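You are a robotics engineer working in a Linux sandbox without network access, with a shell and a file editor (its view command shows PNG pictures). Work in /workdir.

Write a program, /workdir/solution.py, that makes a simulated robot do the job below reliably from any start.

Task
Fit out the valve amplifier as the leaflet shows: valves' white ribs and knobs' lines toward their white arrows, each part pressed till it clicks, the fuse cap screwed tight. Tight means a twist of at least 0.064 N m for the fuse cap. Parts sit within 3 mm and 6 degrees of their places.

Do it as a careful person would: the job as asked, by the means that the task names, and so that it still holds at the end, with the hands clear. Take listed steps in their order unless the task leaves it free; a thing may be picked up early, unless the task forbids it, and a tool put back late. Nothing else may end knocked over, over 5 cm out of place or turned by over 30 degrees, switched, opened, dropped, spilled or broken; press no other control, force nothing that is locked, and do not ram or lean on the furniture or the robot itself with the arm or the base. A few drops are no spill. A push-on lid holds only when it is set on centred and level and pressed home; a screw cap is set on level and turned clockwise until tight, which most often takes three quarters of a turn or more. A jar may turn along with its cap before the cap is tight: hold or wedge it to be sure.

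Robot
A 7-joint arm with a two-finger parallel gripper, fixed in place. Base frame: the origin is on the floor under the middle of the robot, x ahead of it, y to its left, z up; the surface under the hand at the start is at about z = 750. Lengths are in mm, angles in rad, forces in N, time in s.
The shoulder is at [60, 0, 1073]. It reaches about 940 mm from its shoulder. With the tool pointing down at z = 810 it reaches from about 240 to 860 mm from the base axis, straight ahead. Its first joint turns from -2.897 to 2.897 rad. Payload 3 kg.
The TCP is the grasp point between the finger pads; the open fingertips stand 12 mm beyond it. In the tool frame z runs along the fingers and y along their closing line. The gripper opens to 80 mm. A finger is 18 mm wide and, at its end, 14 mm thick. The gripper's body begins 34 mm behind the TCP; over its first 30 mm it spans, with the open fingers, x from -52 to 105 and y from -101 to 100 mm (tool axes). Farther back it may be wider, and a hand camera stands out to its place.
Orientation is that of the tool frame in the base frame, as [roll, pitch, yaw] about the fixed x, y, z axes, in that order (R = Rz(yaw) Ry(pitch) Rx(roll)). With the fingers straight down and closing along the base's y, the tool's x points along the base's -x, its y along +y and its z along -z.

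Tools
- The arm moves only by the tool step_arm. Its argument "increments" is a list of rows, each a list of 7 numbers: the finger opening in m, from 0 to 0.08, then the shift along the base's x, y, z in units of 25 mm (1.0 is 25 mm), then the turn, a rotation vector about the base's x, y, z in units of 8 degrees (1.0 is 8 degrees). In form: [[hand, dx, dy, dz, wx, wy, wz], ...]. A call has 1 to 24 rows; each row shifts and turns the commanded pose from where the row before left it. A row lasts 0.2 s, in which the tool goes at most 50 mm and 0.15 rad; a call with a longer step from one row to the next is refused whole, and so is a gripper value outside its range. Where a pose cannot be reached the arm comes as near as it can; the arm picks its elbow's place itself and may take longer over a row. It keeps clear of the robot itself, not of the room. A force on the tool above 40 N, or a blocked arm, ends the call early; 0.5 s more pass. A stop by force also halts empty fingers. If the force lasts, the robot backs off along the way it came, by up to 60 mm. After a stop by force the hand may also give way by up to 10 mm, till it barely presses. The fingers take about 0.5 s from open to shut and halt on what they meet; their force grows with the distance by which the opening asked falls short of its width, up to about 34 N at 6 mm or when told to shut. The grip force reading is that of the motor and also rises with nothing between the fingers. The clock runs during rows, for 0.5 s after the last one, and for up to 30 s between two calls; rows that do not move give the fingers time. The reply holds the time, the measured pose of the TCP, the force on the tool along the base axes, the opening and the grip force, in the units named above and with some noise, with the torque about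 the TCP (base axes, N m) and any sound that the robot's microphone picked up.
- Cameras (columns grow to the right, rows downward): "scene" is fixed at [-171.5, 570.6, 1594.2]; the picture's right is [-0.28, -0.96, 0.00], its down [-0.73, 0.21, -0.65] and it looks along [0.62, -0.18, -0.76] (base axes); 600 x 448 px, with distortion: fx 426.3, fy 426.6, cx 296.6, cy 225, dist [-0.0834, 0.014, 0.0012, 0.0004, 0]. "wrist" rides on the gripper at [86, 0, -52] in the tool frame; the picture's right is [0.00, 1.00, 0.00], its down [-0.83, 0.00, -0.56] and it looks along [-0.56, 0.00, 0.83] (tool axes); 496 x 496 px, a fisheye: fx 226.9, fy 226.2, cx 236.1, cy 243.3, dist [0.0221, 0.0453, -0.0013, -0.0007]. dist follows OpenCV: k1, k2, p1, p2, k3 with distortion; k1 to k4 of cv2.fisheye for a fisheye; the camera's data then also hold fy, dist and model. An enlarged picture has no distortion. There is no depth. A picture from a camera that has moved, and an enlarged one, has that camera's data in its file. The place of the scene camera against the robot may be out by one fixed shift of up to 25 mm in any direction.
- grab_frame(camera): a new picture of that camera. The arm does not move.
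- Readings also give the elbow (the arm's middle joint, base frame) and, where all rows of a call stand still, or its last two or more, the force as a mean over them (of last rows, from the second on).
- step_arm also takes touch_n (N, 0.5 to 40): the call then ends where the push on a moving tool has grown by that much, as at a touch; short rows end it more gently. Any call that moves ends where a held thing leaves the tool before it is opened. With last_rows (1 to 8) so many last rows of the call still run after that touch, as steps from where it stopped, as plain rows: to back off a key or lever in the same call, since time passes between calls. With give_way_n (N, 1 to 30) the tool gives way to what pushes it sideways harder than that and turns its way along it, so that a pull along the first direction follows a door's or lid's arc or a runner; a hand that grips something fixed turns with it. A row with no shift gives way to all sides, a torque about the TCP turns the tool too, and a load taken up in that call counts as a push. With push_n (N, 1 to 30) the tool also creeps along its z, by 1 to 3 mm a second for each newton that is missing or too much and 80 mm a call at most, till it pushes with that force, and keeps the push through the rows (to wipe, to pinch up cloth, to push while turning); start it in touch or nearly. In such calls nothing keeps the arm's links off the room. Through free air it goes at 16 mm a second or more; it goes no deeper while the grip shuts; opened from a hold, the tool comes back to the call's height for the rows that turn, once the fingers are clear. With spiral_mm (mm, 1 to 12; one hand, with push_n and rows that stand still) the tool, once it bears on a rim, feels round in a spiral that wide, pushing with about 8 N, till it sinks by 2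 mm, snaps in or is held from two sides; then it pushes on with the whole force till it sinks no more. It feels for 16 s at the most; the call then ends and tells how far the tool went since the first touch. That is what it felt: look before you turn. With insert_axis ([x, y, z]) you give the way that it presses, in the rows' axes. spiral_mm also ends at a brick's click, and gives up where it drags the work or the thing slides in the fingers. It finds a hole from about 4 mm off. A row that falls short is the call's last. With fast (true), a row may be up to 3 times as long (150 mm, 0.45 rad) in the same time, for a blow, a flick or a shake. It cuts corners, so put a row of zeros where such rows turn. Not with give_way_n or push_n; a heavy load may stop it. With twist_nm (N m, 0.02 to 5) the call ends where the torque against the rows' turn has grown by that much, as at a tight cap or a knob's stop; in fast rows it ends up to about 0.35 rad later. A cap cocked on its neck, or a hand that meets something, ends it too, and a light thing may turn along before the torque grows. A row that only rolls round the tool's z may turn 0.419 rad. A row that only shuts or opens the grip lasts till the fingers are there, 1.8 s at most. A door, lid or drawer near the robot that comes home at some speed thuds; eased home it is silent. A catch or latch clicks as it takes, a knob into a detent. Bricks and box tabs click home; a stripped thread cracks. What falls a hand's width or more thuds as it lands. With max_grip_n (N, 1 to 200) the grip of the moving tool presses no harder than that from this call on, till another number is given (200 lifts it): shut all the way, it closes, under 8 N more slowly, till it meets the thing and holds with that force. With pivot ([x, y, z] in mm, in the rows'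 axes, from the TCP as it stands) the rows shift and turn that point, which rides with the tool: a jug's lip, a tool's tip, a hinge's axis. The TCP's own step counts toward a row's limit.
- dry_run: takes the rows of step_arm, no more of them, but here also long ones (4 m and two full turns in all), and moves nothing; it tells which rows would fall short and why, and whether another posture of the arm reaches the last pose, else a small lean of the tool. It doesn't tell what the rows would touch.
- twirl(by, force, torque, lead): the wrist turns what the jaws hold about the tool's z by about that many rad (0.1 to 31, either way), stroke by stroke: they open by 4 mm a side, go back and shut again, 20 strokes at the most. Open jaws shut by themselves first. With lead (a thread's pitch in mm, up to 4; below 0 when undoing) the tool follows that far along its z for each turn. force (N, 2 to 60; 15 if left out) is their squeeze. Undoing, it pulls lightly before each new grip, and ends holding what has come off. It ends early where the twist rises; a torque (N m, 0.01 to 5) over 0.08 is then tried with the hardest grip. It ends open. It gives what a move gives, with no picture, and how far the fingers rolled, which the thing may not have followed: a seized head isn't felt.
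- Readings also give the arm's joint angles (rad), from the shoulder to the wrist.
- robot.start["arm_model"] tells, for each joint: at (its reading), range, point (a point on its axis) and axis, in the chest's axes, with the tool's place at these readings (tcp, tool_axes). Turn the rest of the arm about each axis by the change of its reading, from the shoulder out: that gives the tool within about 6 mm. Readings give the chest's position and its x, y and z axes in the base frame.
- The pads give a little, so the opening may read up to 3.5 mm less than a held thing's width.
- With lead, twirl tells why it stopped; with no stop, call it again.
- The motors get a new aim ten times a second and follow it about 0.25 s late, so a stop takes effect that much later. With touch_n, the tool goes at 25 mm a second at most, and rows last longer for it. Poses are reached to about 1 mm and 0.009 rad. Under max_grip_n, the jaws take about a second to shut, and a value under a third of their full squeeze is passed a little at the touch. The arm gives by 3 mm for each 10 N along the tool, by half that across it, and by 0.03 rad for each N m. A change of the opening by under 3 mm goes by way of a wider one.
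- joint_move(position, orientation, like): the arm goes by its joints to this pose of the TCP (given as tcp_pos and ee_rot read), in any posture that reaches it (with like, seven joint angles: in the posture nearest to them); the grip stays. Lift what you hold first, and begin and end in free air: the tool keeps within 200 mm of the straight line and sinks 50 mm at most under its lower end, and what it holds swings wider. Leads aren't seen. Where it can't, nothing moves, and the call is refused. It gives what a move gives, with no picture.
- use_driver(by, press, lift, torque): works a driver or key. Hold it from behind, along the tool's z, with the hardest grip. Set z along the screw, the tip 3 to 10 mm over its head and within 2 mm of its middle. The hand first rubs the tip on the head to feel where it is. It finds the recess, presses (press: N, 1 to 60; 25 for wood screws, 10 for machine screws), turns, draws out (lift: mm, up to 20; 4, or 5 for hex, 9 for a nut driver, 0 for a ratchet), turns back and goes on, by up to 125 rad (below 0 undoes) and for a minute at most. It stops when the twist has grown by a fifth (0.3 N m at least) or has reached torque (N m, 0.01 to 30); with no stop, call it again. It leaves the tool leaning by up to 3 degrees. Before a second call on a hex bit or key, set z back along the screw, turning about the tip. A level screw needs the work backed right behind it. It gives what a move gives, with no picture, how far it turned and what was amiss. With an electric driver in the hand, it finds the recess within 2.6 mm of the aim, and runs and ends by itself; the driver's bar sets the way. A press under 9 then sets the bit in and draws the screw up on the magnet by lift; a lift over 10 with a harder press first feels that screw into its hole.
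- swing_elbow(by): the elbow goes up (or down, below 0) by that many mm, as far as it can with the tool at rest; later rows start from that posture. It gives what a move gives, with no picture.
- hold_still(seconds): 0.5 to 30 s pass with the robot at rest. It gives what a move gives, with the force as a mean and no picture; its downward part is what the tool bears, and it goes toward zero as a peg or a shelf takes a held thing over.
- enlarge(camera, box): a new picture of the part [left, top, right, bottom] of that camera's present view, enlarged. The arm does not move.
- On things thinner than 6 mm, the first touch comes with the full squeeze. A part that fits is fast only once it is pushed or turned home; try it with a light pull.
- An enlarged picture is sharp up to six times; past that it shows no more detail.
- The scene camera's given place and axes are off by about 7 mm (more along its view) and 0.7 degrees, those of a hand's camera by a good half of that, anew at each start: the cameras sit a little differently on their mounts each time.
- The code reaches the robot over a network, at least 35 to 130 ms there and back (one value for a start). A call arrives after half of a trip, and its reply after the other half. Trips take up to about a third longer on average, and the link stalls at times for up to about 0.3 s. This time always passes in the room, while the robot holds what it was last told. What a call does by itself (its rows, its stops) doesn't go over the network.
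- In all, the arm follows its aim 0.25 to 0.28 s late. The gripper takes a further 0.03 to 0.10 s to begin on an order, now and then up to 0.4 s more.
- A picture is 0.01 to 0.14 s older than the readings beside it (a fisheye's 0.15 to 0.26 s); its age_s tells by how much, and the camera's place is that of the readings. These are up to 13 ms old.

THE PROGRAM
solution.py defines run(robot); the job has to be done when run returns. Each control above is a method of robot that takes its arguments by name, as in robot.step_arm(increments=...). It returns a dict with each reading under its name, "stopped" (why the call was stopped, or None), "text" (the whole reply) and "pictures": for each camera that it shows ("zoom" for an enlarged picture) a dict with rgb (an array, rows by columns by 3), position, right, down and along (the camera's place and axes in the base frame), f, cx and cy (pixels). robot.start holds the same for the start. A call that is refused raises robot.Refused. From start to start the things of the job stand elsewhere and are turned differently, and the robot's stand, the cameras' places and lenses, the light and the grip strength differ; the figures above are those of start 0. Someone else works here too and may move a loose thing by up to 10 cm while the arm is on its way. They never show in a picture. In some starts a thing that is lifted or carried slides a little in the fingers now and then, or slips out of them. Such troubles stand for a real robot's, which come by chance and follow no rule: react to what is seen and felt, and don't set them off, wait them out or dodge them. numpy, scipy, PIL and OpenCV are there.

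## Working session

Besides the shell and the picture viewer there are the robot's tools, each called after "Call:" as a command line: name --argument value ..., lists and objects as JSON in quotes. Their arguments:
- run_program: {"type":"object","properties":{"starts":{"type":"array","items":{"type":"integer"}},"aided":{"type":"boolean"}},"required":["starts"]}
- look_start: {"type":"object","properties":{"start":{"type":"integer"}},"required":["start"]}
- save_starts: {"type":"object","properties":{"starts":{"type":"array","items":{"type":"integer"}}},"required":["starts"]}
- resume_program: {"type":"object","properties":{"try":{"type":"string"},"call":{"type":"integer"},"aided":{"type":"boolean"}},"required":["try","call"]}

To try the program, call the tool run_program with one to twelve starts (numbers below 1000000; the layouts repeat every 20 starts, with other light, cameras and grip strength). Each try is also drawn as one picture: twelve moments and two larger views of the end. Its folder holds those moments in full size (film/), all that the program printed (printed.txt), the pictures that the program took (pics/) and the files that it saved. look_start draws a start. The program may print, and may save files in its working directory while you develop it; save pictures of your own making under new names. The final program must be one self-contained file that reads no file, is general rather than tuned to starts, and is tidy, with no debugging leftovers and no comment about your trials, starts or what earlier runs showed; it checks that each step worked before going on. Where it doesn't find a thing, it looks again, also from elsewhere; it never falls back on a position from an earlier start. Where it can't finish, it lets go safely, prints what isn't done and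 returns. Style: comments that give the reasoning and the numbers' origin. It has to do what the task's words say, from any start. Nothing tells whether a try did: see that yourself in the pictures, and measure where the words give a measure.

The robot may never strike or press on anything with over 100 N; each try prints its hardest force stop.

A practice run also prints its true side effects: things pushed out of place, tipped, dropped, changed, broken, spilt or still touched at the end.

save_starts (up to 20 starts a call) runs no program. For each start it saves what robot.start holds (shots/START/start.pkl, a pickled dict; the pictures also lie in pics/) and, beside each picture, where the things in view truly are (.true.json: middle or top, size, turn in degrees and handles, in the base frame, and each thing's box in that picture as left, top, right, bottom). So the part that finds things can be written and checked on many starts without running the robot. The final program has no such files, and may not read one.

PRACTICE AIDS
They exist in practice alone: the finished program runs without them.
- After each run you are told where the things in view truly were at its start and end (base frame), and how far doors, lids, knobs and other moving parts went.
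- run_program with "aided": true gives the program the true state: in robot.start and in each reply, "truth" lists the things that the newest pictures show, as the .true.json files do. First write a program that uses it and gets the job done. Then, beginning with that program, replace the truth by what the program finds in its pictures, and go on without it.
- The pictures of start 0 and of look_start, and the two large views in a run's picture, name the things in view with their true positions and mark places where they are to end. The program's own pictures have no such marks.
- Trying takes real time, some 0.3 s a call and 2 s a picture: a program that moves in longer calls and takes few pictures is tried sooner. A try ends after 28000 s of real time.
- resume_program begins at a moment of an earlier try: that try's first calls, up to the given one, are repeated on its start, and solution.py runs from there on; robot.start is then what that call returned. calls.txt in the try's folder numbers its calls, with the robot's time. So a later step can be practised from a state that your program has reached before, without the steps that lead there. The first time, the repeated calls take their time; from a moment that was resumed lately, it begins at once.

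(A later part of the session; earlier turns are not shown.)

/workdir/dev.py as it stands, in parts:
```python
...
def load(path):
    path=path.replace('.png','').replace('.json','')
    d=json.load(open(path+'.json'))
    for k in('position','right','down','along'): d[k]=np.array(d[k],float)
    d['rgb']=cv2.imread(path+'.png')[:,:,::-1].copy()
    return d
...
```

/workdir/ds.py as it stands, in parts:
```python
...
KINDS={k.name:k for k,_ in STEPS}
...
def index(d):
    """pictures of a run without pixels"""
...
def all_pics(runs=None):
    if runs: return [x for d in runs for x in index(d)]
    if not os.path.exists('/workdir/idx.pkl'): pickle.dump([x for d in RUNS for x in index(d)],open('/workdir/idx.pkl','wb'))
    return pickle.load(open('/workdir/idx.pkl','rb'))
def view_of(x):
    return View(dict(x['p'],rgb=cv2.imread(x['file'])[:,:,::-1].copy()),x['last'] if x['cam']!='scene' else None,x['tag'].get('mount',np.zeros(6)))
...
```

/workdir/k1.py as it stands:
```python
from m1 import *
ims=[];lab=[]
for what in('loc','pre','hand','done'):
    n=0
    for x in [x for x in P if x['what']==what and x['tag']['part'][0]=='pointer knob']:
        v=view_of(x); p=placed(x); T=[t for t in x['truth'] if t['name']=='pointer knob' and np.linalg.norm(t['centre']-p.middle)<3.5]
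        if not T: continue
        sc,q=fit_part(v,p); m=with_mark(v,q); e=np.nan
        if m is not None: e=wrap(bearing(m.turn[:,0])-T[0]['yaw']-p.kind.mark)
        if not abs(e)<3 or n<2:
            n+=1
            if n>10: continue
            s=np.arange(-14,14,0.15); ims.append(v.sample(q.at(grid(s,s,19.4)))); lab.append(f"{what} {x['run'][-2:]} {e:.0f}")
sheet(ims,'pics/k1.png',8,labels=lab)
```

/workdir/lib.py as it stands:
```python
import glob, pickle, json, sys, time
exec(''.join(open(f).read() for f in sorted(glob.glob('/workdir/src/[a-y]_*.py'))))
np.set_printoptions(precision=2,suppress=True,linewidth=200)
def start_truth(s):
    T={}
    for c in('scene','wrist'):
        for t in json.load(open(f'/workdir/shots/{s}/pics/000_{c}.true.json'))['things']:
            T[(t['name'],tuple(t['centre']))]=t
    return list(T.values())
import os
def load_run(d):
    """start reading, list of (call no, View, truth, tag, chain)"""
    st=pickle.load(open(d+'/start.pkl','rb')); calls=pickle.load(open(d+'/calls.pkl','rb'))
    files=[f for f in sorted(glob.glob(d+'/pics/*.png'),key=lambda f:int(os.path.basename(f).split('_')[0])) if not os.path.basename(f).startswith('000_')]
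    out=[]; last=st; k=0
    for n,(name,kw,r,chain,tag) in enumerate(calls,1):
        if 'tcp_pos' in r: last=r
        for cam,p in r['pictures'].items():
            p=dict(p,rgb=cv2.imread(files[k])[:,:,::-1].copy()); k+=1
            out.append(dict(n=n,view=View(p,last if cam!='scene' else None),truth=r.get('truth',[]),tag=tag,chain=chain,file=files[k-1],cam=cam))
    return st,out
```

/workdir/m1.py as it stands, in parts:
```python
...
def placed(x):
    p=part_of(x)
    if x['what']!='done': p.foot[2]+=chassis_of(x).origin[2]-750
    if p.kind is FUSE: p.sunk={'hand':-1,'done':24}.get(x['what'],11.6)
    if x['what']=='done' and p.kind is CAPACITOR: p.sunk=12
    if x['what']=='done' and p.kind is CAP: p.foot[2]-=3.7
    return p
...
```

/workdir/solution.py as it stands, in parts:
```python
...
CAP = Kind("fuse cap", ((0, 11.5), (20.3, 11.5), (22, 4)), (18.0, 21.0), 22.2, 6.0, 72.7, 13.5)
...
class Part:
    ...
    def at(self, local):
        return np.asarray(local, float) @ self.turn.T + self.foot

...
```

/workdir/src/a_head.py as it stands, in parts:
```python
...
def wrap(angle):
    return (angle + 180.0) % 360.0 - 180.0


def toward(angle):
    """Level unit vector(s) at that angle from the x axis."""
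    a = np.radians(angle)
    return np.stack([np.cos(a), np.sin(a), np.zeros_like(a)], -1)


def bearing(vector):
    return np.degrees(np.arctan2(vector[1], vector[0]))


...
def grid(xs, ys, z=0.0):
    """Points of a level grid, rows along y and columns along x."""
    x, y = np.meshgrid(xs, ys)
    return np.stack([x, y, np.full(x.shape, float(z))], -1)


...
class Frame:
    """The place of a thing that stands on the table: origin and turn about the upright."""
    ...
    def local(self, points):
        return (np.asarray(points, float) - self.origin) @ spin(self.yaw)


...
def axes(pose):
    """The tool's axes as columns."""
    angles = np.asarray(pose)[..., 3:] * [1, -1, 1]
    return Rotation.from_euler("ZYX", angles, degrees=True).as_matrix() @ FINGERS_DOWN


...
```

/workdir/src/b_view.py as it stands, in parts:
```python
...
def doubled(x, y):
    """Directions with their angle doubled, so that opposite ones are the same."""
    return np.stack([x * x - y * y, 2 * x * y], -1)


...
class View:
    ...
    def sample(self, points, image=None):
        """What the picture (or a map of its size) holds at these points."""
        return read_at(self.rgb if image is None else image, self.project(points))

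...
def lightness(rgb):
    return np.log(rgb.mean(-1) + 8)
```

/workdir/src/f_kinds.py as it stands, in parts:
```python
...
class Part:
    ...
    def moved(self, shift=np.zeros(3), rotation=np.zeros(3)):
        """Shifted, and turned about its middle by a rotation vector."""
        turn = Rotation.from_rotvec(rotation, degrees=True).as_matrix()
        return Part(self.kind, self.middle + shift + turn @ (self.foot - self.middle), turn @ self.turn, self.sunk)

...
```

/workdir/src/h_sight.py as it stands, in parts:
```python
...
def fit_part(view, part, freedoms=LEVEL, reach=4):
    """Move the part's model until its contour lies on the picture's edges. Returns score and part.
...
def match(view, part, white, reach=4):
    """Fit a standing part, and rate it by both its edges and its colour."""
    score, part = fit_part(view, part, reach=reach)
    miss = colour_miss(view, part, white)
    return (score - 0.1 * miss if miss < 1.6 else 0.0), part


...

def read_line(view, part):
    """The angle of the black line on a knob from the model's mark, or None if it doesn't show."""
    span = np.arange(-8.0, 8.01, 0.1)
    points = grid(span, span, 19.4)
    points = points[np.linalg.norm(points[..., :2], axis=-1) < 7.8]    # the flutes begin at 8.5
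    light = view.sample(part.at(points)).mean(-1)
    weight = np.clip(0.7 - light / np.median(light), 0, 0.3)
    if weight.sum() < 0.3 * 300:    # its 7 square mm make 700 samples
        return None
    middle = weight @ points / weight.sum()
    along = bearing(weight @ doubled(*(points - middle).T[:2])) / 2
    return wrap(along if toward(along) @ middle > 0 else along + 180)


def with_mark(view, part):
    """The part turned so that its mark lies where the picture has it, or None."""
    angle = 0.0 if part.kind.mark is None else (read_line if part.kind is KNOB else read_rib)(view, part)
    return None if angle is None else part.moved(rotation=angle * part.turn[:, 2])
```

View /workdir/pics/k1.png

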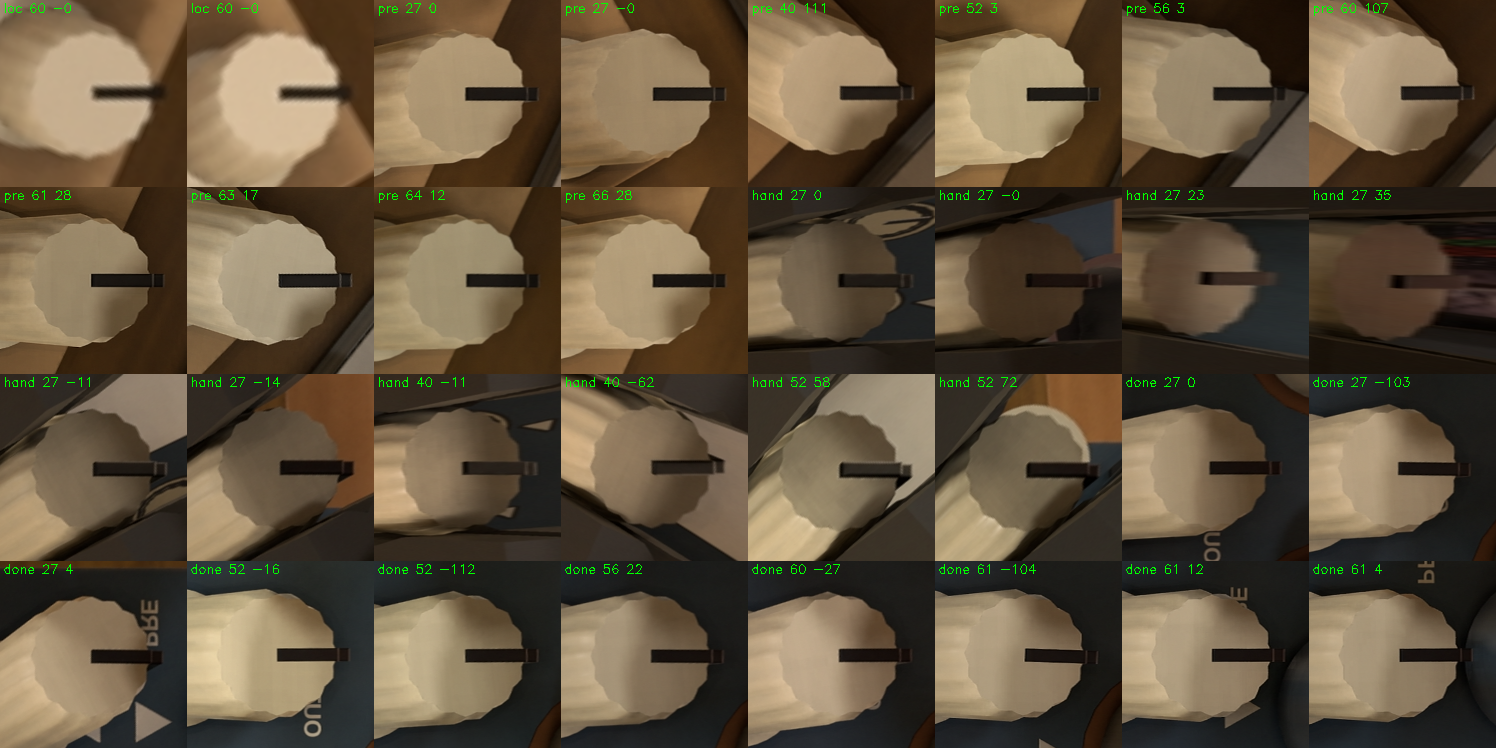

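```bash
cd /workdir; python3 - <<'E'
s=open('src/h_sight.py').read()
a=s.index('def read_line'); b=s.index('def with_mark')
s=s[:a]+'''def read_line(view, part):
    """The angle of the black line on a knob from the model's mark, or None if it doesn't show."""
    span = np.arange(-8.0, 8.01, 0.1)
    points = grid(span, span, 19.4)
    light = lightness(view.sample(part.at(points)))
    # The line is 2 mm wide; closing gaps of 3.5 mm wipes it out but leaves the hand's shadow.
    dark = ndimage.grey_closing(light, size=35) - light
    inside = np.linalg.norm(points[..., :2], axis=-1) < 7.8    # the flutes begin at 8.5
    points, dark = points[inside], dark[inside]
    depth = np.percentile(dark, 97)    # the line covers 7 % of that circle
    if depth < 0.35:
        return None
    weight = np.clip(dark / depth - 0.45, 0, 0.2)
    middle = weight @ points / weight.sum()
    along = bearing(weight @ doubled(*(points - middle).T[:2])) / 2
    return wrap(along if toward(along) @ middle > 0 else along + 180)


'''+s[b:]
open('src/h_sight.py','w').write(s)
E
python3 m1.py pointer; python3 k1.py
```

```text
pointer knob    loc    37 score [0.5  0.52 0.53] col [0.22 0.42] xy [-0.1  -0.07] [0.47 0.61] max 1.3 mark 37: -0.1±0.4 max 0.8
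pointer knob    pre    52 score [0.36 0.4  0.43] col [0.3  0.87] xy [-0.02  0.15] [0.5  0.55] max 1.4 mark 52: -0.0±0.4 max 0.9
pointer knob    hand  104 score [0.23 0.33 0.39] col [0.84 2.06] xy [0.09 0.04] [0.66 0.54] max 1.8 mark 104: -0.3±6.6 max 56.3
pointer knob    done   52 score [0.27 0.37 0.4 ] col [0.22 1.81] xy [-0.79  0.1 ] [0.58 0.21] max 2.8 mark 52: 0.0±0.4 max 1.0
```

```bash
cd /workdir; python3 - <<'E'
import re,glob,collections
from ds import *
# last guarded moves of put: gap relative to final height
for d in sorted(glob.glob('runs/022*'))[:12]:
    L=open(d+'/x.txt').read().split('STEP ')[1:]
    for s in L:
        name=s.split('\n')[0][:14]
        rows=[l for l in s.split('\n') if re.search(r' (move<put|put<fit|move<go<push)',l)]
        if any('put<fit' in l.split()[2][:7] for l in rows) or (d.endswith('60')):
            o=[]
            for l in rows:
                m=re.search(r'(\S+) (\d+) \[(.*?)\] F \[(.*?)\] o (\S+) ?(.*)',l)
                z=float(m[3].split()[2]); F=[float(v) for v in m[4].split()]
                o.append(f"{'S' if m[1].startswith('put') else 'P' if 'push' in m[1] else 'g'}{'!' if 'stopped' in m[6] or 'ended' in m[6] else ''}{'*' if 'snap' in m[6] else ''} {z:.1f}/{F[2]:.0f}")
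            print(d[-2:],name,' | '.join(o))
E
grep -h -B1 -A3 "put<fit<" runs/022_start6[01]/x.txt | grep -v trim | cut -c1-260 | head -12
```

```text
60 fuse (-136.0,  g 845.6/-0 | P 840.3/5
60 lamp jewel (-8 g 826.8/-1 | P* 822.7/14
60 fuse cap (-136 g 844.7/-1 | P 840.9/7
60 pointer knob ( g! 837.0/1 | g! 836.9/2 | S!* 828.2/5 | P 828.2/12
60 pointer knob ( g! 833.7/1 | P* 825.1/16
60 pointer knob ( g! 836.9/1 | P* 828.1/12
60 pointer knob ( g 830.3/1 | P* 824.2/12
60 capacitor (-34 g 858.0/3 | P* 850.4/12
60 capacitor (34. g 856.8/3 | P* 849.5/10 | P 849.4/15
60 preamp valve [ g 867.2/-0 | P* 862.8/14
60 preamp valve [ g 876.3/0 | P* 871.7/14
60 valve shield [ g 876.8/4 | P 872.7/16 | P* 865.6/15 | P 862.3/19
60 valve shield [ g 876.3/-0 | P* 870.3/10
60 rectifier valv g 906.1/-0 | P* 901.4/13
60 output valve [ g 886.2/1 | P* 881.4/16
60 output valve [ g 887.1/-0 | P* 881.8/12
62 pointer knob ( g! 836.5/1 | g! 836.3/0 | S! 828.3/6 | P 826.7/16 | P* 823.9/21
62 pointer knob ( g! 833.5/1 | g! 833.4/-0 | S!* 824.5/6 | P 824.4/16
62 capacitor (-34 g! 859.9/0 | g! 859.4/0 | S! 850.9/6 | P* 849.7/10
62 output valve [ g! 895.8/-1 | g! 895.1/0 | S!* 882.7/3 | P 882.7/15
63 lamp jewel (-8 g! 830.9/2 | g! 830.5/1 | S!* 822.7/6 | P 822.7/15
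63 pointer knob ( g! 835.8/2 | g! 835.8/1 | S! 826.6/6 | P* 825.4/15
63 pointer knob ( g! 833.7/1 | g! 833.6/0 | S! 826.1/6 | P* 824.8/16
63 capacitor (-34 g! 861.9/0 | g! 861.6/-1 | S! 854.8/6 | P* 850.9/14
63 capacitor (34. g! 860.7/-1 | g! 860.6/0 | S!* 850.8/6 | P 850.4/12
63 output valve [ g! 894.6/-1 | g! 893.7/1 | S!* 881.5/4 | P 881.5/15
64 pointer knob ( g! 833.6/0 | g! 833.4/-0 | S!* 824.6/6 | P 824.5/14
64 pointer knob ( g! 834.5/-0 | g! 834.4/-0 | S!* 824.6/6 | P 824.6/13
66 pointer knob ( g! 834.6/2 | g! 834.4/1 | S! 827.1/6 | P* 825.4/18
66 output valve [ g! 904.4/1 | g! 904.4/1 | S!* 890.5/5 | P 890.5/14
68 pointer knob ( g! 833.7/2 | g! 833.5/2 | S! 825.9/5 | P* 824.5/16
68 capacitor (34. g! 867.0/1 | g! 866.4/0 | S!* 857.3/6 | P 856.8/14
69 pointer knob ( g! 834.2/1 | g! 833.9/1 | S!* 825.5/6 | P 825.5/16
```

```bash
cd /workdir; python3 - <<'E'
from ds import *
import collections
P=all_pics()
for x in P:
    if x['what'] in('tray_wide',) :
        print(x['run'],dict(collections.Counter(t['name'] for t in x['truth'])))
        break
names=collections.Counter()
for x in P:
    for t in x['truth']: names[t['name']]+=1
print(names)
for s in range(20):
    T=start_truth(s); ch=[t for t in T if 'chassis' in t['name'] or 'amp' in t['name'] and 'preamp' not in t['name'] and 'lamp' not in t['name']]
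    c=ch[0]; F=Frame(np.array([*c['centre'][:2],750.]),c['yaw'])
    print(s,np.round(c['centre'][:2]),c['yaw'],[(t['name'][:8],*np.round(F.local(t['centre'])[:2]).astype(int).tolist()) for t in T if t['name'] not in KINDS and t is not c])
E
```

```text
020_start27 {'amplifier chassis': 1, 'fuse': 1, 'rectifier valve': 1, 'output valve': 2, 'preamp valve': 2, 'valve shield': 2, 'capacitor': 2, 'pointer knob': 4, 'lamp jewel': 1}
Counter({'pointer knob': 9472, 'preamp valve': 4736, 'valve shield': 4736, 'capacitor': 4736, 'output valve': 4640, 'amplifier chassis': 2368, 'lamp jewel': 2368, 'rectifier valve': 2319, 'fuse': 1312, 'fuse cap': 1066, 'knob board': 46, 'leaflet': 36, 'top c key': 24, 'headphone lead': 8, 'valve stand': 8, 'song book': 5})
0 [601. 415.] -45.0 []
1 [612. 398.] -46.0 []
2 [562. 360.] -56.0 []
3 [578. 385.] -47.0 []
4 [571. 372.] -45.0 []
5 [566. 376.] -40.0 []
6 [561. 345.] -43.0 []
7 [579. 395.] -42.0 []
8 [563. 384.] -44.0 []
9 [554. 362.] -51.0 []
10 [592. 414.] -45.0 []
11 [575. 386.] -49.0 []
12 [551. 363.] -40.0 []
13 [559. 380.] -46.0 []
14 [569. 353.] -46.0 []
15 [567. 359.] -39.0 []
16 [568. 382.] -41.0 []
17 [605. 396.] -48.0 []
18 [598. 396.] -49.0 []
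19 [558. 365.] -46.0 []
```

```bash
cd /workdir; (python3 m1.py preamp rectifier > /tmp/a.txt &  python3 m1.py output fuse > /tmp/b.txt; wait); cat /tmp/a.txt /tmp/b.txt; grep -h "^DONE.*valve (" runs/022*/x.txt | grep -o "'yaw', [-0-9]*" | sort | uniq -c
```

```text
preamp valve    loc    18 score [0.41 0.43 0.46] col [0.25 0.53] xy [-0.46 -0.3 ] [0.65 0.86] max 1.6 mark 18: -0.4±1.2 max 2.9
preamp valve    pre    26 score [0.41 0.42 0.44] col [0.25 0.79] xy [-0.2   0.11] [0.46 0.77] max 1.5 mark 26: -0.5±0.7 max 1.8
preamp valve    hand   52 score [0.34 0.4  0.42] col [0.83 1.56] xy [ 0.08 -0.06] [0.68 0.65] max 2.3 mark 52: 0.3±1.3 max 4.9
preamp valve    done   26 score [0.41 0.42 0.45] col [1.68 1.98] xy [-0.69  0.42] [0.57 0.36] max 1.7 mark 26: 0.4±0.9 max 1.6
rectifier valve loc     8 score [0.36 0.36 0.37] col [0.16 0.26] xy [0.26 0.23] [0.49 0.56] max 1.3 mark 8: 1.2±0.9 max 2.2
rectifier valve pre    12 score [0.33 0.35 0.38] col [0.23 0.36] xy [-0.15  0.17] [0.79 0.52] max 1.3 mark 12: -0.2±0.5 max 1.1
rectifier valve hand   24 score [0.3  0.34 0.4 ] col [0.82 1.09] xy [0.04 0.03] [0.65 0.67] max 1.6 mark 24: -0.9±2.3 max 5.1
rectifier valve done   12 score [0.37 0.39 0.41] col [1.29 1.56] xy [-0.15  0.24] [0.64 0.24] max 1.4 mark 12: -0.3±0.6 max 2.0
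output valve    loc    16 score [0.34 0.38 0.4 ] col [0.14 0.39] xy [0.09 0.34] [0.59 0.73] max 1.4 mark 16: 1.9±2.2 max 7.5
output valve    pre    24 score [0.37 0.38 0.4 ] col [0.23 0.65] xy [0.16 0.09] [0.54 0.53] max 1.1 mark 24: -0.5±1.2 max 3.3
output valve    hand   48 score [0.31 0.41 0.46] col [0.38 0.59] xy [0.2  0.13] [0.56 0.65] max 1.7 mark 48: -0.2±0.9 max 2.1
output valve    done   24 score [0.44 0.46 0.48] col [0.78 1.03] xy [-0.87  0.24] [0.45 0.36] max 1.6 mark 24: 0.5±26.1 max 114.8
fuse            loc    12 score [0.45 0.46 0.53] col [2.39 2.57] xy [-5.73  0.03] [2.35 0.61] max 7.5 
fuse            pre    17 score [0.47 0.48 0.52] col [0.17 0.27] xy [-0.27  0.16] [0.53 0.54] max 1.5 
fuse            hand   34 score [0.3  0.35 0.41] col [0.51 0.91] xy [0.09 0.26] [1.11 0.57] max 5.2 
fuse            done   14 score [0.51 0.52 0.55] col [1.6  1.82] xy [-0.73  0.1 ] [0.72 0.35] max 1.7 
     14 'yaw', -1
     22 'yaw', 0
      5 'yaw', 1
      1 'yaw', 2
```

```bash
cd /workdir; cat > s1.py <<'E'
from m1 import *
rng=np.random.default_rng(0)
for name in KINDS:
    R=[];t0=time.time()
    for x in [x for x in P if x['what']=='hand' and x['tag']['part'][0]==name][::2 if name!='pointer knob' else 5][:16]:
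        v=view_of(x); p=placed(x); A=axes(v.pose)
        z3=np.zeros(3)
        X=np.r_[A[:,0],z3]; Y=np.r_[A[:,1],z3]; Z=np.r_[A[:,2],z3]; T=np.r_[z3,A[:,1]*2]
        s0,q0=fit_part(v,p,np.array([X,Y]),1)
        q=p.moved(A[:,1]*((q0.foot-p.foot)@A[:,1]))
        pert=q.moved(A@[rng.uniform(-3,3),0,rng.uniform(-5,5)],A[:,1]*rng.uniform(-6,6))
        s1,q1=fit_part(v,pert,np.array([X,Z,T]),6)
        s2,q2=fit_part(v,q.moved(A[:,2]*rng.uniform(-10,10)),np.array([Z]),12)
        e=lambda q:(q.foot-p.foot)@A
        R.append([s0,s1,s2,e(q0)[0],e(q0)[1],e(q1)[0],e(q1)[2],np.degrees(Rotation.from_matrix(q1.turn@p.turn.T).as_rotvec()@A[:,1]),e(q2)[2]])
    R=np.array(R)
    print(f'{name:16s}',len(R),'scores',R[:,:3].min(0),R[:,:3].mean(0),'\n     mean',R[:,3:].mean(0),'sd',R[:,3:].std(0),'max',np.abs(R[:,3:]).max(0),round((time.time()-t0)/len(R),2),flush=True)
E
python3 s1.py
```

```text
fuse             16 scores [0.31 0.23 0.21] [0.38 0.4  0.35] 
     mean [ 0.03  0.29 -3.38  1.57  8.53 -2.2 ] sd [0.7  0.61 2.84 2.01 5.59 2.71] max [ 1.43  1.29  8.89  4.72 18.76  7.14] 0.17
lamp jewel       13 scores [0.44 0.4  0.16] [0.51 0.51 0.47] 
     mean [-0.1   0.13 -0.8   0.48  0.27 -0.14] sd [0.92 0.57 1.84 0.77 1.05 0.72] max [1.73 1.06 6.51 2.76 3.07 1.73] 0.19
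fuse cap         12 scores [0.49 0.51 0.45] [0.53 0.55 0.53] 
     mean [-0.04 -0.02  0.06 -0.17 -0.43 -0.04] sd [0.65 0.51 0.6  0.15 0.16 0.45] max [1.29 0.9  1.1  0.43 0.69 0.89] 0.14
pointer knob     16 scores [0.23 0.25 0.19] [0.39 0.36 0.36] 
     mean [-0.02  0.08 -1.13  1.95  3.98  0.4 ] sd [0.71 0.52 1.95 2.53 4.48 1.86] max [ 1.79  0.97  4.9   6.35 11.97  7.34] 0.14
capacitor        16 scores [0.53 0.54 0.44] [0.56 0.58 0.55] 
     mean [-0.15  0.18 -0.46  0.09 -0.18 -0.05] sd [0.67 0.6  0.51 0.23 0.11 0.35] max [1.76 0.98 1.64 0.58 0.4  0.88] 0.14
preamp valve     16 scores [0.34 0.36 0.32] [0.41 0.42 0.4 ] 
     mean [-0.16  0.15 -1.07  1.26  0.55  0.14] sd [0.64 0.54 1.52 1.06 0.9  0.55] max [1.62 0.92 4.31 2.9  2.83 1.12] 0.16
valve shield     16 scores [0.4  0.4  0.39] [0.47 0.48 0.46] 
     mean [-0.43  0.14 -0.55  0.06 -0.01 -0.21] sd [0.5  0.53 0.44 0.23 0.15 0.29] max [1.18 1.13 1.29 0.5  0.29 0.67] 0.16
rectifier valve  12 scores [0.3  0.32 0.29] [0.38 0.38 0.37] 
     mean [-0.12  0.07 -0.4   0.19 -0.02 -0.06] sd [0.62 0.68 0.53 0.54 0.44 0.4 ] max [1.22 1.56 1.45 1.86 1.17 0.75] 0.14
output valve     16 scores [0.36 0.31 0.36] [0.44 0.45 0.43] 
     mean [-0.17  0.22 -0.94  0.65 -0.38 -0.03] sd [0.44 0.48 1.47 0.97 1.99 0.27] max [0.85 1.11 6.38 4.07 7.98 0.54] 0.15
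```

```bash
cd /workdir; python3 - <<'E'
import re,glob,collections,numpy as np
np.set_printoptions(precision=2,suppress=True,linewidth=200)
S=collections.defaultdict(list)
for d in sorted(glob.glob('runs/022*')):
    for s in open(d+'/x.txt').read().split('STEP ')[1:]:
        name=s.split('\n')[0][:34]
        m=re.search(r'  chassis (\d+) \[(.*?)\] (\S+) (\S+)',s)
        if m: S[name].append([int(m[1]),*map(float,m[2].split()[:2]),float(m[3]),float(m[4])])
        elif 'chassis not seen' in s: S[name].append([0,np.nan,np.nan,np.nan,np.nan])
for k,v in S.items():
    v=np.array(v); print(f'{k:36s}',v[:,0].astype(int),'mean',np.nanmean(v[:,1:],0),'max',np.nanmax(np.abs(v[:,1:]),0))
E
python3 d1.py tray 3 board 3 loc 8 pre_wide 6
```

```text
fuse (-136.0, -61.0)                 [16 16 16 16 16 16 16 16 16 16 16 16] mean [-0.03 -0.05 -0.01  0.02] max [0.57 1.03 0.06 0.06]
lamp jewel (-88.0, -61.0)            [ 8 16  8  8  8  8  8  8  8] mean [-0.07 -0.09  0.06  0.02] max [1.   0.58 0.51 0.06]
fuse cap (-136.0, -61.0)             [16 16 16 16 16 16 16 16 16] mean [ 0.16 -0.05 -0.06  0.04] max [0.65 1.28 0.17 0.1 ]
pointer knob (-34.0, -61.0)          [ 8 12  8  8  8  8  8  8  8] mean [-0.32 -0.5   0.19  0.04] max [0.94 1.7  0.57 0.12]
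pointer knob (20.0, -61.0)           [ 8  8  8  8  8  8 16  8  8] mean [-0.16 -0.15  0.05  0.02] max [0.4  0.84 0.21 0.08]
pointer knob (74.0, -61.0)           [13  8 14  8  8  8  8 15  8] mean [-0.24  0.24  0.17  0.04] max [0.55 1.07 0.53 0.11]
pointer knob (128.0, -61.0)          [13 21 16 21 19 16 31 20 20] mean [-0.6   0.3   0.22  0.07] max [2.45 1.49 0.76 0.15]
capacitor (-34.0, 54.0)              [24 40 24 24 24 24 40 24 24] mean [-0.37 -0.27 -0.12  0.08] max [1.35 1.17 0.48 0.25]
capacitor (34.0, 54.0)               [24 24 24 24 24 24 24 24 24] mean [-0.26 -0.21  0.08  0.04] max [1.   0.69 0.26 0.08]
preamp valve [64.  -4.  69.5]        [16 24 24 24 24 24 24 24 16] mean [-0.3   0.04  0.08  0.05] max [0.63 0.77 0.28 0.1 ]
preamp valve [128.   -4.   69.5]     [16  8 16 16  8  8 16 16  8] mean [-0.28  0.07  0.09  0.06] max [0.91 1.35 0.29 0.19]
valve shield [64.  -4.  69.5]        [8 8 8 8 8 8 8 8 8] mean [-0.17 -0.03  0.06  0.02] max [0.51 0.96 0.26 0.02]
valve shield [128.   -4.   69.5]     [8 8 8 8 8 8 8 8] mean [-0.08  0.34  0.06  0.02] max [0.39 1.76 0.29 0.02]
rectifier valve [-128.    -4.    6   [16 16 16 24 16 24 16 16] mean [-0.19 -0.53 -0.02  0.02] max [0.59 1.6  0.6  0.03]
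output valve [-64.   -4.   69.5]     [ 8 16 16 15  6 15 15 15] mean [-0.07 -0.23  0.05  0.04] max [0.32 0.76 0.19 0.07]
output valve [ 0.  -4.  69.5]        [8 8 8 8 8 0 8 0] mean [-0.1  -0.01  0.02  0.05] max [0.35 0.41 0.52 0.06]
tray 8 pictures 3.9 s each
  fuse             true 0 miss 0  false 5 [(0.59, 6), (0.42, 6), (0.37, 6), (0.29, 6), (0.27, 6)]
  capacitor        true 14 miss 0 [0.45 0.47 0.49] false 0 []
  preamp valve     true 15 miss 1 [0.33 0.35 0.42] false 2 [(0.3, 6), (0.26, 6)]
  valve shield     true 16 miss 0 [0.4  0.41 0.49] false 0 []
  rectifier valve  true 6 miss 1 [0.28 0.29 0.32] false 0 []
  output valve     true 10 miss 5 [0.26 0.27 0.35] false 1 [(0.4, 6)]
board 8 pictures 3.1 s each
  fuse             true 7 miss 0 [0.52 0.56 0.6 ] false 1 [(0.29, 6)]
  lamp jewel       true 7 miss 0 [0.3  0.32 0.36] false 0 []
  fuse cap         true 7 miss 0 [0.52 0.53 0.56] false 0 []
  pointer knob     true 28 miss 0 [0.46 0.47 0.49] false 0 []
loc 19 pictures 1.5 s each
  fuse             true 4 miss 0 [0.41 0.41 0.43] false 0 []
  lamp jewel       true 4 miss 0 [0.38 0.38 0.39] false 0 []
  fuse cap         true 4 miss 0 [0.64 0.65 0.67] false 0 []
  pointer knob     true 16 miss 0 [0.49 0.49 0.52] false 0 []
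  capacitor        true 9 miss 0 [0.55 0.57 0.58] false 0 []
  preamp valve     true 13 miss 0 [0.29 0.31 0.42] false 0 []
  valve shield     true 7 miss 0 [0.35 0.37 0.39] false 0 []
  rectifier valve  true 1 miss 0 [0.36 0.36 0.36] false 0 []
  output valve     true 7 miss 0 [0.35 0.35 0.39] false 0 []
pre_wide 36 pictures 0.9 s each
  fuse             true 1 miss 1 [0.36 0.36 0.36] false 1 [(0.39, 0)]
  lamp jewel       true 2 miss 0 [0.29 0.29 0.29] false 0 []
  fuse cap         true 7 miss 0 [0.54 0.57 0.59] false 0 []
  pointer knob     true 19 miss 1 [0.34 0.38 0.46] false 0 []
  capacitor        true 6 miss 0 [0.38 0.45 0.55] false 0 []
  preamp valve     true 8 miss 3 [0.28 0.29 0.38] false 0 []
  valve shield     true 11 miss 0 [0.29 0.32 0.39] false 0 []
  rectifier valve  true 3 miss 0 [0.31 0.31 0.32] false 0 []
  output valve     true 7 miss 5 [0.28 0.31 0.35] false 0 []
```

```bash
cd /workdir; grep -h "screw<fit" runs/022_start60/x.txt | grep -v "^[0-9]* [0-9.]* \(grip\|move\)" | cut -c1-250 | head -20; python3 - <<'E'
import pickle,glob,numpy as np
for d in sorted(glob.glob('/workdir/runs/022*')):
    C=pickle.load(open(d+'/calls.pkl','rb')); o=[];prev=None;tot=0
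    for name,kw,r,chain,tag in C:
        if 'twist_nm' in kw:
            t=(np.degrees(prev['ee_rot'][2]-r['ee_rot'][2])+30)%360-30; tot+=t
            o.append(f"{t:.0f}{'!' if r['stopped'] else ''}({r['wrist_torque'][2]:.2f})")
        if 'tcp_pos' in r: prev=r
    print(d[-2:],round(tot),' '.join(o))
E
```

```text
88 101.2 screw<fit 3 [462.6 469.6 840.8  35.   -0.   -0. ] F [-2.1 -4.   3.9] o 21.8 
92 108.4 screw<fit 8 [461.6 468.7 840.   35.   -0.1   0.3] F [-1.8 -4.9  4.4] o 22.0 
96 115.7 screw<fit 8 [461.8 469.1 840.1  35.2   0.2  -0. ] F [-2.3 -2.2  3.6] o 21.9 
100 122.8 screw<fit 8 [462.  468.7 838.4  34.6  -0.1  -0. ] F [2.8 0.4 0. ] o 21.8 
105 130.6 screw<fit 8 [461.5 468.6 838.1  34.5  -0.1  -0.2] F [ 2.6  0.8 -0.2] o 22.4 
109 137.4 screw<fit 8 [461.8 468.7 838.3  34.7   0.1  -0.2] F [3.6 4.4 0.1] o 21.8 
113 144.6 screw<fit 8 [461.7 469.  837.3  34.9  -0.   -0.4] F [-0.7 -1.9 -0. ] o 22.2 
117 151.4 screw<fit 8 [461.8 468.8 837.1  34.5   0.1  -0.1] F [2.4 0.6 0.3] o 21.6 
121 159.0 screw<fit 8 [461.5 468.7 836.8  34.9  -0.1  -0. ] F [-0.3  0.5  0.1] o 22.3 
126 167.5 screw<fit 8 [461.7 468.8 836.9  34.7  -0.1  -0.1] F [ 0.7 -5.4  0.2] o 21.7 
131 175.2 screw<fit 8 [461.4 469.  836.6  54.4  -0.   -0.2] F [-1.7 -1.9 -0.1] o 21.9 ['stopped in row 6: the torque grew by the amount asked; the commanded pose is now the measu']
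132 176.1 screw<fit 3 [461.7 469.1 836.6  42.8  -0.   -0.1] F [-1.   2.1 -0.2] o 22.2 ['stopped in row 2: the torque grew by the amount asked; the commanded pose is now the measu']
137 182.5 screw<fit 8 [461.2 468.3 836.3 134.7  -0.    0. ] F [0.  0.1 0.7] o 22.0 ['stopped in row 2: the torque grew by the amount asked; the commanded pose is now the measu']
138 184.1 screw<fit 7 [461.2 468.2 836.1  81.5   0.2   0. ] F [ 1.4  2.3 -0.4] o 22.2 ['stopped in row 4: the torque grew by the amount asked; the commanded pose is now the measu']
139 184.9 screw<fit 5 [461.4 468.8 835.8  78.1   0.2  -0. ] F [-0.1  2.5 -0.7] o 22.5 ['stopped in row 2: the torque grew by the amount asked; the commanded pose is now the measu']
60 1170 10(0.02) 110(0.01) 110(-0.02) 110(0.00) 110(0.00) 110(-0.02) 110(0.00) 110(0.01) 110(-0.03) 110(-0.03) 90!(-0.06) 12!(0.01) 10!(0.09) 53!(-0.03) 3!(0.05)
61 1203 5(-0.01) 110(0.03) 110(-0.05) 110(-0.03) 110(-0.03) 110(0.00) 110(-0.03) 110(-0.02) 110(0.05) 110(0.00) 96!(0.07) 17!(0.01) 13!(0.04) 19!(0.02) 23!(0.06) 21!(-0.02) 15!(-0.06) 4!(0.07)
62 1109 25(0.00) 135(0.00) 135(-0.05) 135(-0.03) 135(-0.05) 135(-0.01) 135(0.00) 135(0.05) 114!(0.09) 17!(-0.04) 8!(0.08)
63 1567 30(0.02) 130(-0.01) 130(-0.04) 130(0.02) 130(0.01) 130(0.05) 130(-0.04) 130(-0.01) 130(-0.03) 129(0.00) 47!(0.08) 16!(0.07) 21!(0.01) 20!(-0.01) 12!(-0.06) 12!(0.10) 29!(0.06) 21!(0.02) 23!(0.03) 19!(0.04) 16!(0.05) 13!(0.06) 26!(0.04) 16!(0.01) 19!(0.07) 29!(0.09) 24!(-0.08) 5!(0.08)
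64 1297 105(-0.02) 150(-0.02) 150(0.01) 151(0.01) 150(-0.03) 150(0.00) 150(0.01) 80!(0.10) 18!(0.05) 21!(0.07) 18!(0.04) 11!(0.05) 24!(0.07) 20!(0.06) 23!(0.06) 17!(-0.03) 25!(0.04) 14!(0.08) 13!(-0.04) 6!(0.09)
65 0 
66 1161 105(-0.03) 150(-0.01) 151(-0.02) 150(-0.02) 151(0.02) 150(-0.02) 150(0.00) 84!(-0.06) 16!(0.11) 30!(0.09) 17!(-0.12) 7!(0.05)
68 1666 55(-0.01) 150(0.01) 151(0.02) 151(0.01) 150(0.00) 150(0.00) 150(-0.03) 127!(0.06) 16!(-0.02) 10!(0.07) 26!(0.08) 22!(0.05) 20!(0.08) 18!(0.02) 28!(0.04) 12!(0.06) 18!(0.02) 29!(0.06) 33!(0.05) 16!(-0.02) 28!(0.10) 16!(0.02) 12!(0.04) 24!(0.03) 22!(0.10) 17!(0.06) 21!(0.05) 16!(0.05) 26!(-0.12) 14!(0.03) 26!(0.03) 38!(0.03) 16!(0.05) 31!(0.07) 14!(0.06) 10!(0.10)
69 1146 95(0.02) 150(-0.01) 150(-0.01) 150(-0.03) 150(-0.02) 150(0.03) 150(0.02) 86!(0.05) 19!(0.08) 23!(0.04) 14!(0.07) 8!(0.10)
70 1118 15(-0.03) 110(0.00) 110(0.00) 110(0.00) 110(-0.01) 110(0.01) 110(0.03) 110(0.02) 110(-0.03) 110(0.01) 79!(0.09) 15!(0.04) 15!(-0.06) 2!(0.03)
71 0 
75 0 
```

```bash
cd /workdir; grep -h "!! MOVED\|!! now" runs/02[0-2]*/x.txt | cut -c1-330; cat > s2.py <<'E'
from m1 import *
rng=np.random.default_rng(0)
def along(v,p,dz):
    ray=p.middle-v.centre; return p.moved(ray*dz/ray[2])
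for name in KINDS:
    R=[];F=[];t0=time.time()
    for x in [x for x in P if x['what']=='pre' and x['tag']['part'][0]==name][::1 if name!='pointer knob' else 3][:18]:
        v=view_of(x); p=placed(x); w=white[x['run']]
        T=[t for t in x['truth'] if t['name']==name and np.linalg.norm(t['centre']-p.middle)<3.5]
        if not T and p.kind is not CAP: print('   moved',name,match(v,p,w,3)[0],fit_part(v,p,reach=3)[0]); continue
        r,q=match(v,p,w,3); s=p.kind.stands
        R.append([r,*[r-match(v,along(v,q,dz),w,3)[0] for dz in(-s,s)]])
        for k in range(4):
            o=p.moved(toward(rng.uniform(0,360))*rng.uniform(6,25)); r,q=match(v,o,w,3)
            F.append(r if np.linalg.norm(q.foot-p.foot)>2.5 else 0)
    R=np.array(R)
    print(f'{name:16s}',len(R),'min',R.min(0),'mean',R.mean(0),'false',np.sort(F)[-4:],flush=True)
E
python3 s2.py
```

```text
!! MOVED {'name': 'lamp jewel', 'centre': [276.0, 495.0, 766.0], 'size': [19.0, 19.0, 20.0], 'yaw': -48.0, 'tilt': 0, 'foot_top_z': [756.0, 776.0]} [248. 508. 766.]
!! now [('lamp jewel', array([276., 495., 756.])), ('fuse cap', array([349., 446., 780.]))]
!! MOVED {'name': 'pointer knob', 'centre': [313.0, 513.0, 766.0], 'size': [24.0, 24.0, 20.0], 'yaw': -70.0, 'tilt': 0, 'foot_top_z': [756.0, 775.0]} [344.   482.   765.65]
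!! now [('pointer knob', array([287., 477., 756.]))]
!! now [('capacitor', array([769.,  44., 770.]))]
!! MOVED {'name': 'capacitor', 'centre': [724.0, 83.0, 798.0], 'size': [34.0, 34.0, 57.0], 'yaw': -56.0, 'tilt': 0, 'foot_top_z': [770.0, 827.0]} [721.    52.   798.35]
!! now [('capacitor', array([724.,  83., 770.]))]
!! MOVED {'name': 'lamp jewel', 'centre': [234.0, 527.0, 766.0], 'size': [19.0, 19.0, 20.0], 'yaw': -45.0, 'tilt': 0, 'foot_top_z': [756.0, 776.0]} [205. 535. 766.]
!! now [('lamp jewel', array([234., 527., 756.]))]
fuse             17 min [ 0.45 -0.03  0.16] mean [0.5  0.02 0.22] false [0.02 0.06 0.17 0.24]
   moved lamp jewel 0.0 0.030554363938676665
   moved lamp jewel 0.0 0.012404668307848315
lamp jewel       14 min [ 0.24 -0.02  0.06] mean [0.38 0.09 0.12] false [0.1  0.13 0.16 0.19]
fuse cap         12 min [0.53 0.18 0.23] mean [0.58 0.24 0.3 ] false [0.   0.   0.03 0.05]
pointer knob     18 min [0.3  0.19 0.13] mean [0.39 0.24 0.19] false [0.13 0.14 0.14 0.15]
capacitor        18 min [0.55 0.37 0.43] mean [0.57 0.41 0.53] false [0.06 0.07 0.09 0.1 ]
preamp valve     18 min [0.34 0.01 0.14] mean [0.41 0.11 0.22] false [0.14 0.17 0.18 0.23]
valve shield     18 min [0.45 0.37 0.39] mean [0.5  0.41 0.44] false [0.04 0.04 0.05 0.05]
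rectifier valve  12 min [0.33 0.04 0.23] mean [0.36 0.12 0.29] false [0.01 0.02 0.02 0.06]
output valve     18 min [0.34 0.07 0.13] mean [0.38 0.13 0.23] false [0.14 0.17 0.19 0.23]
```

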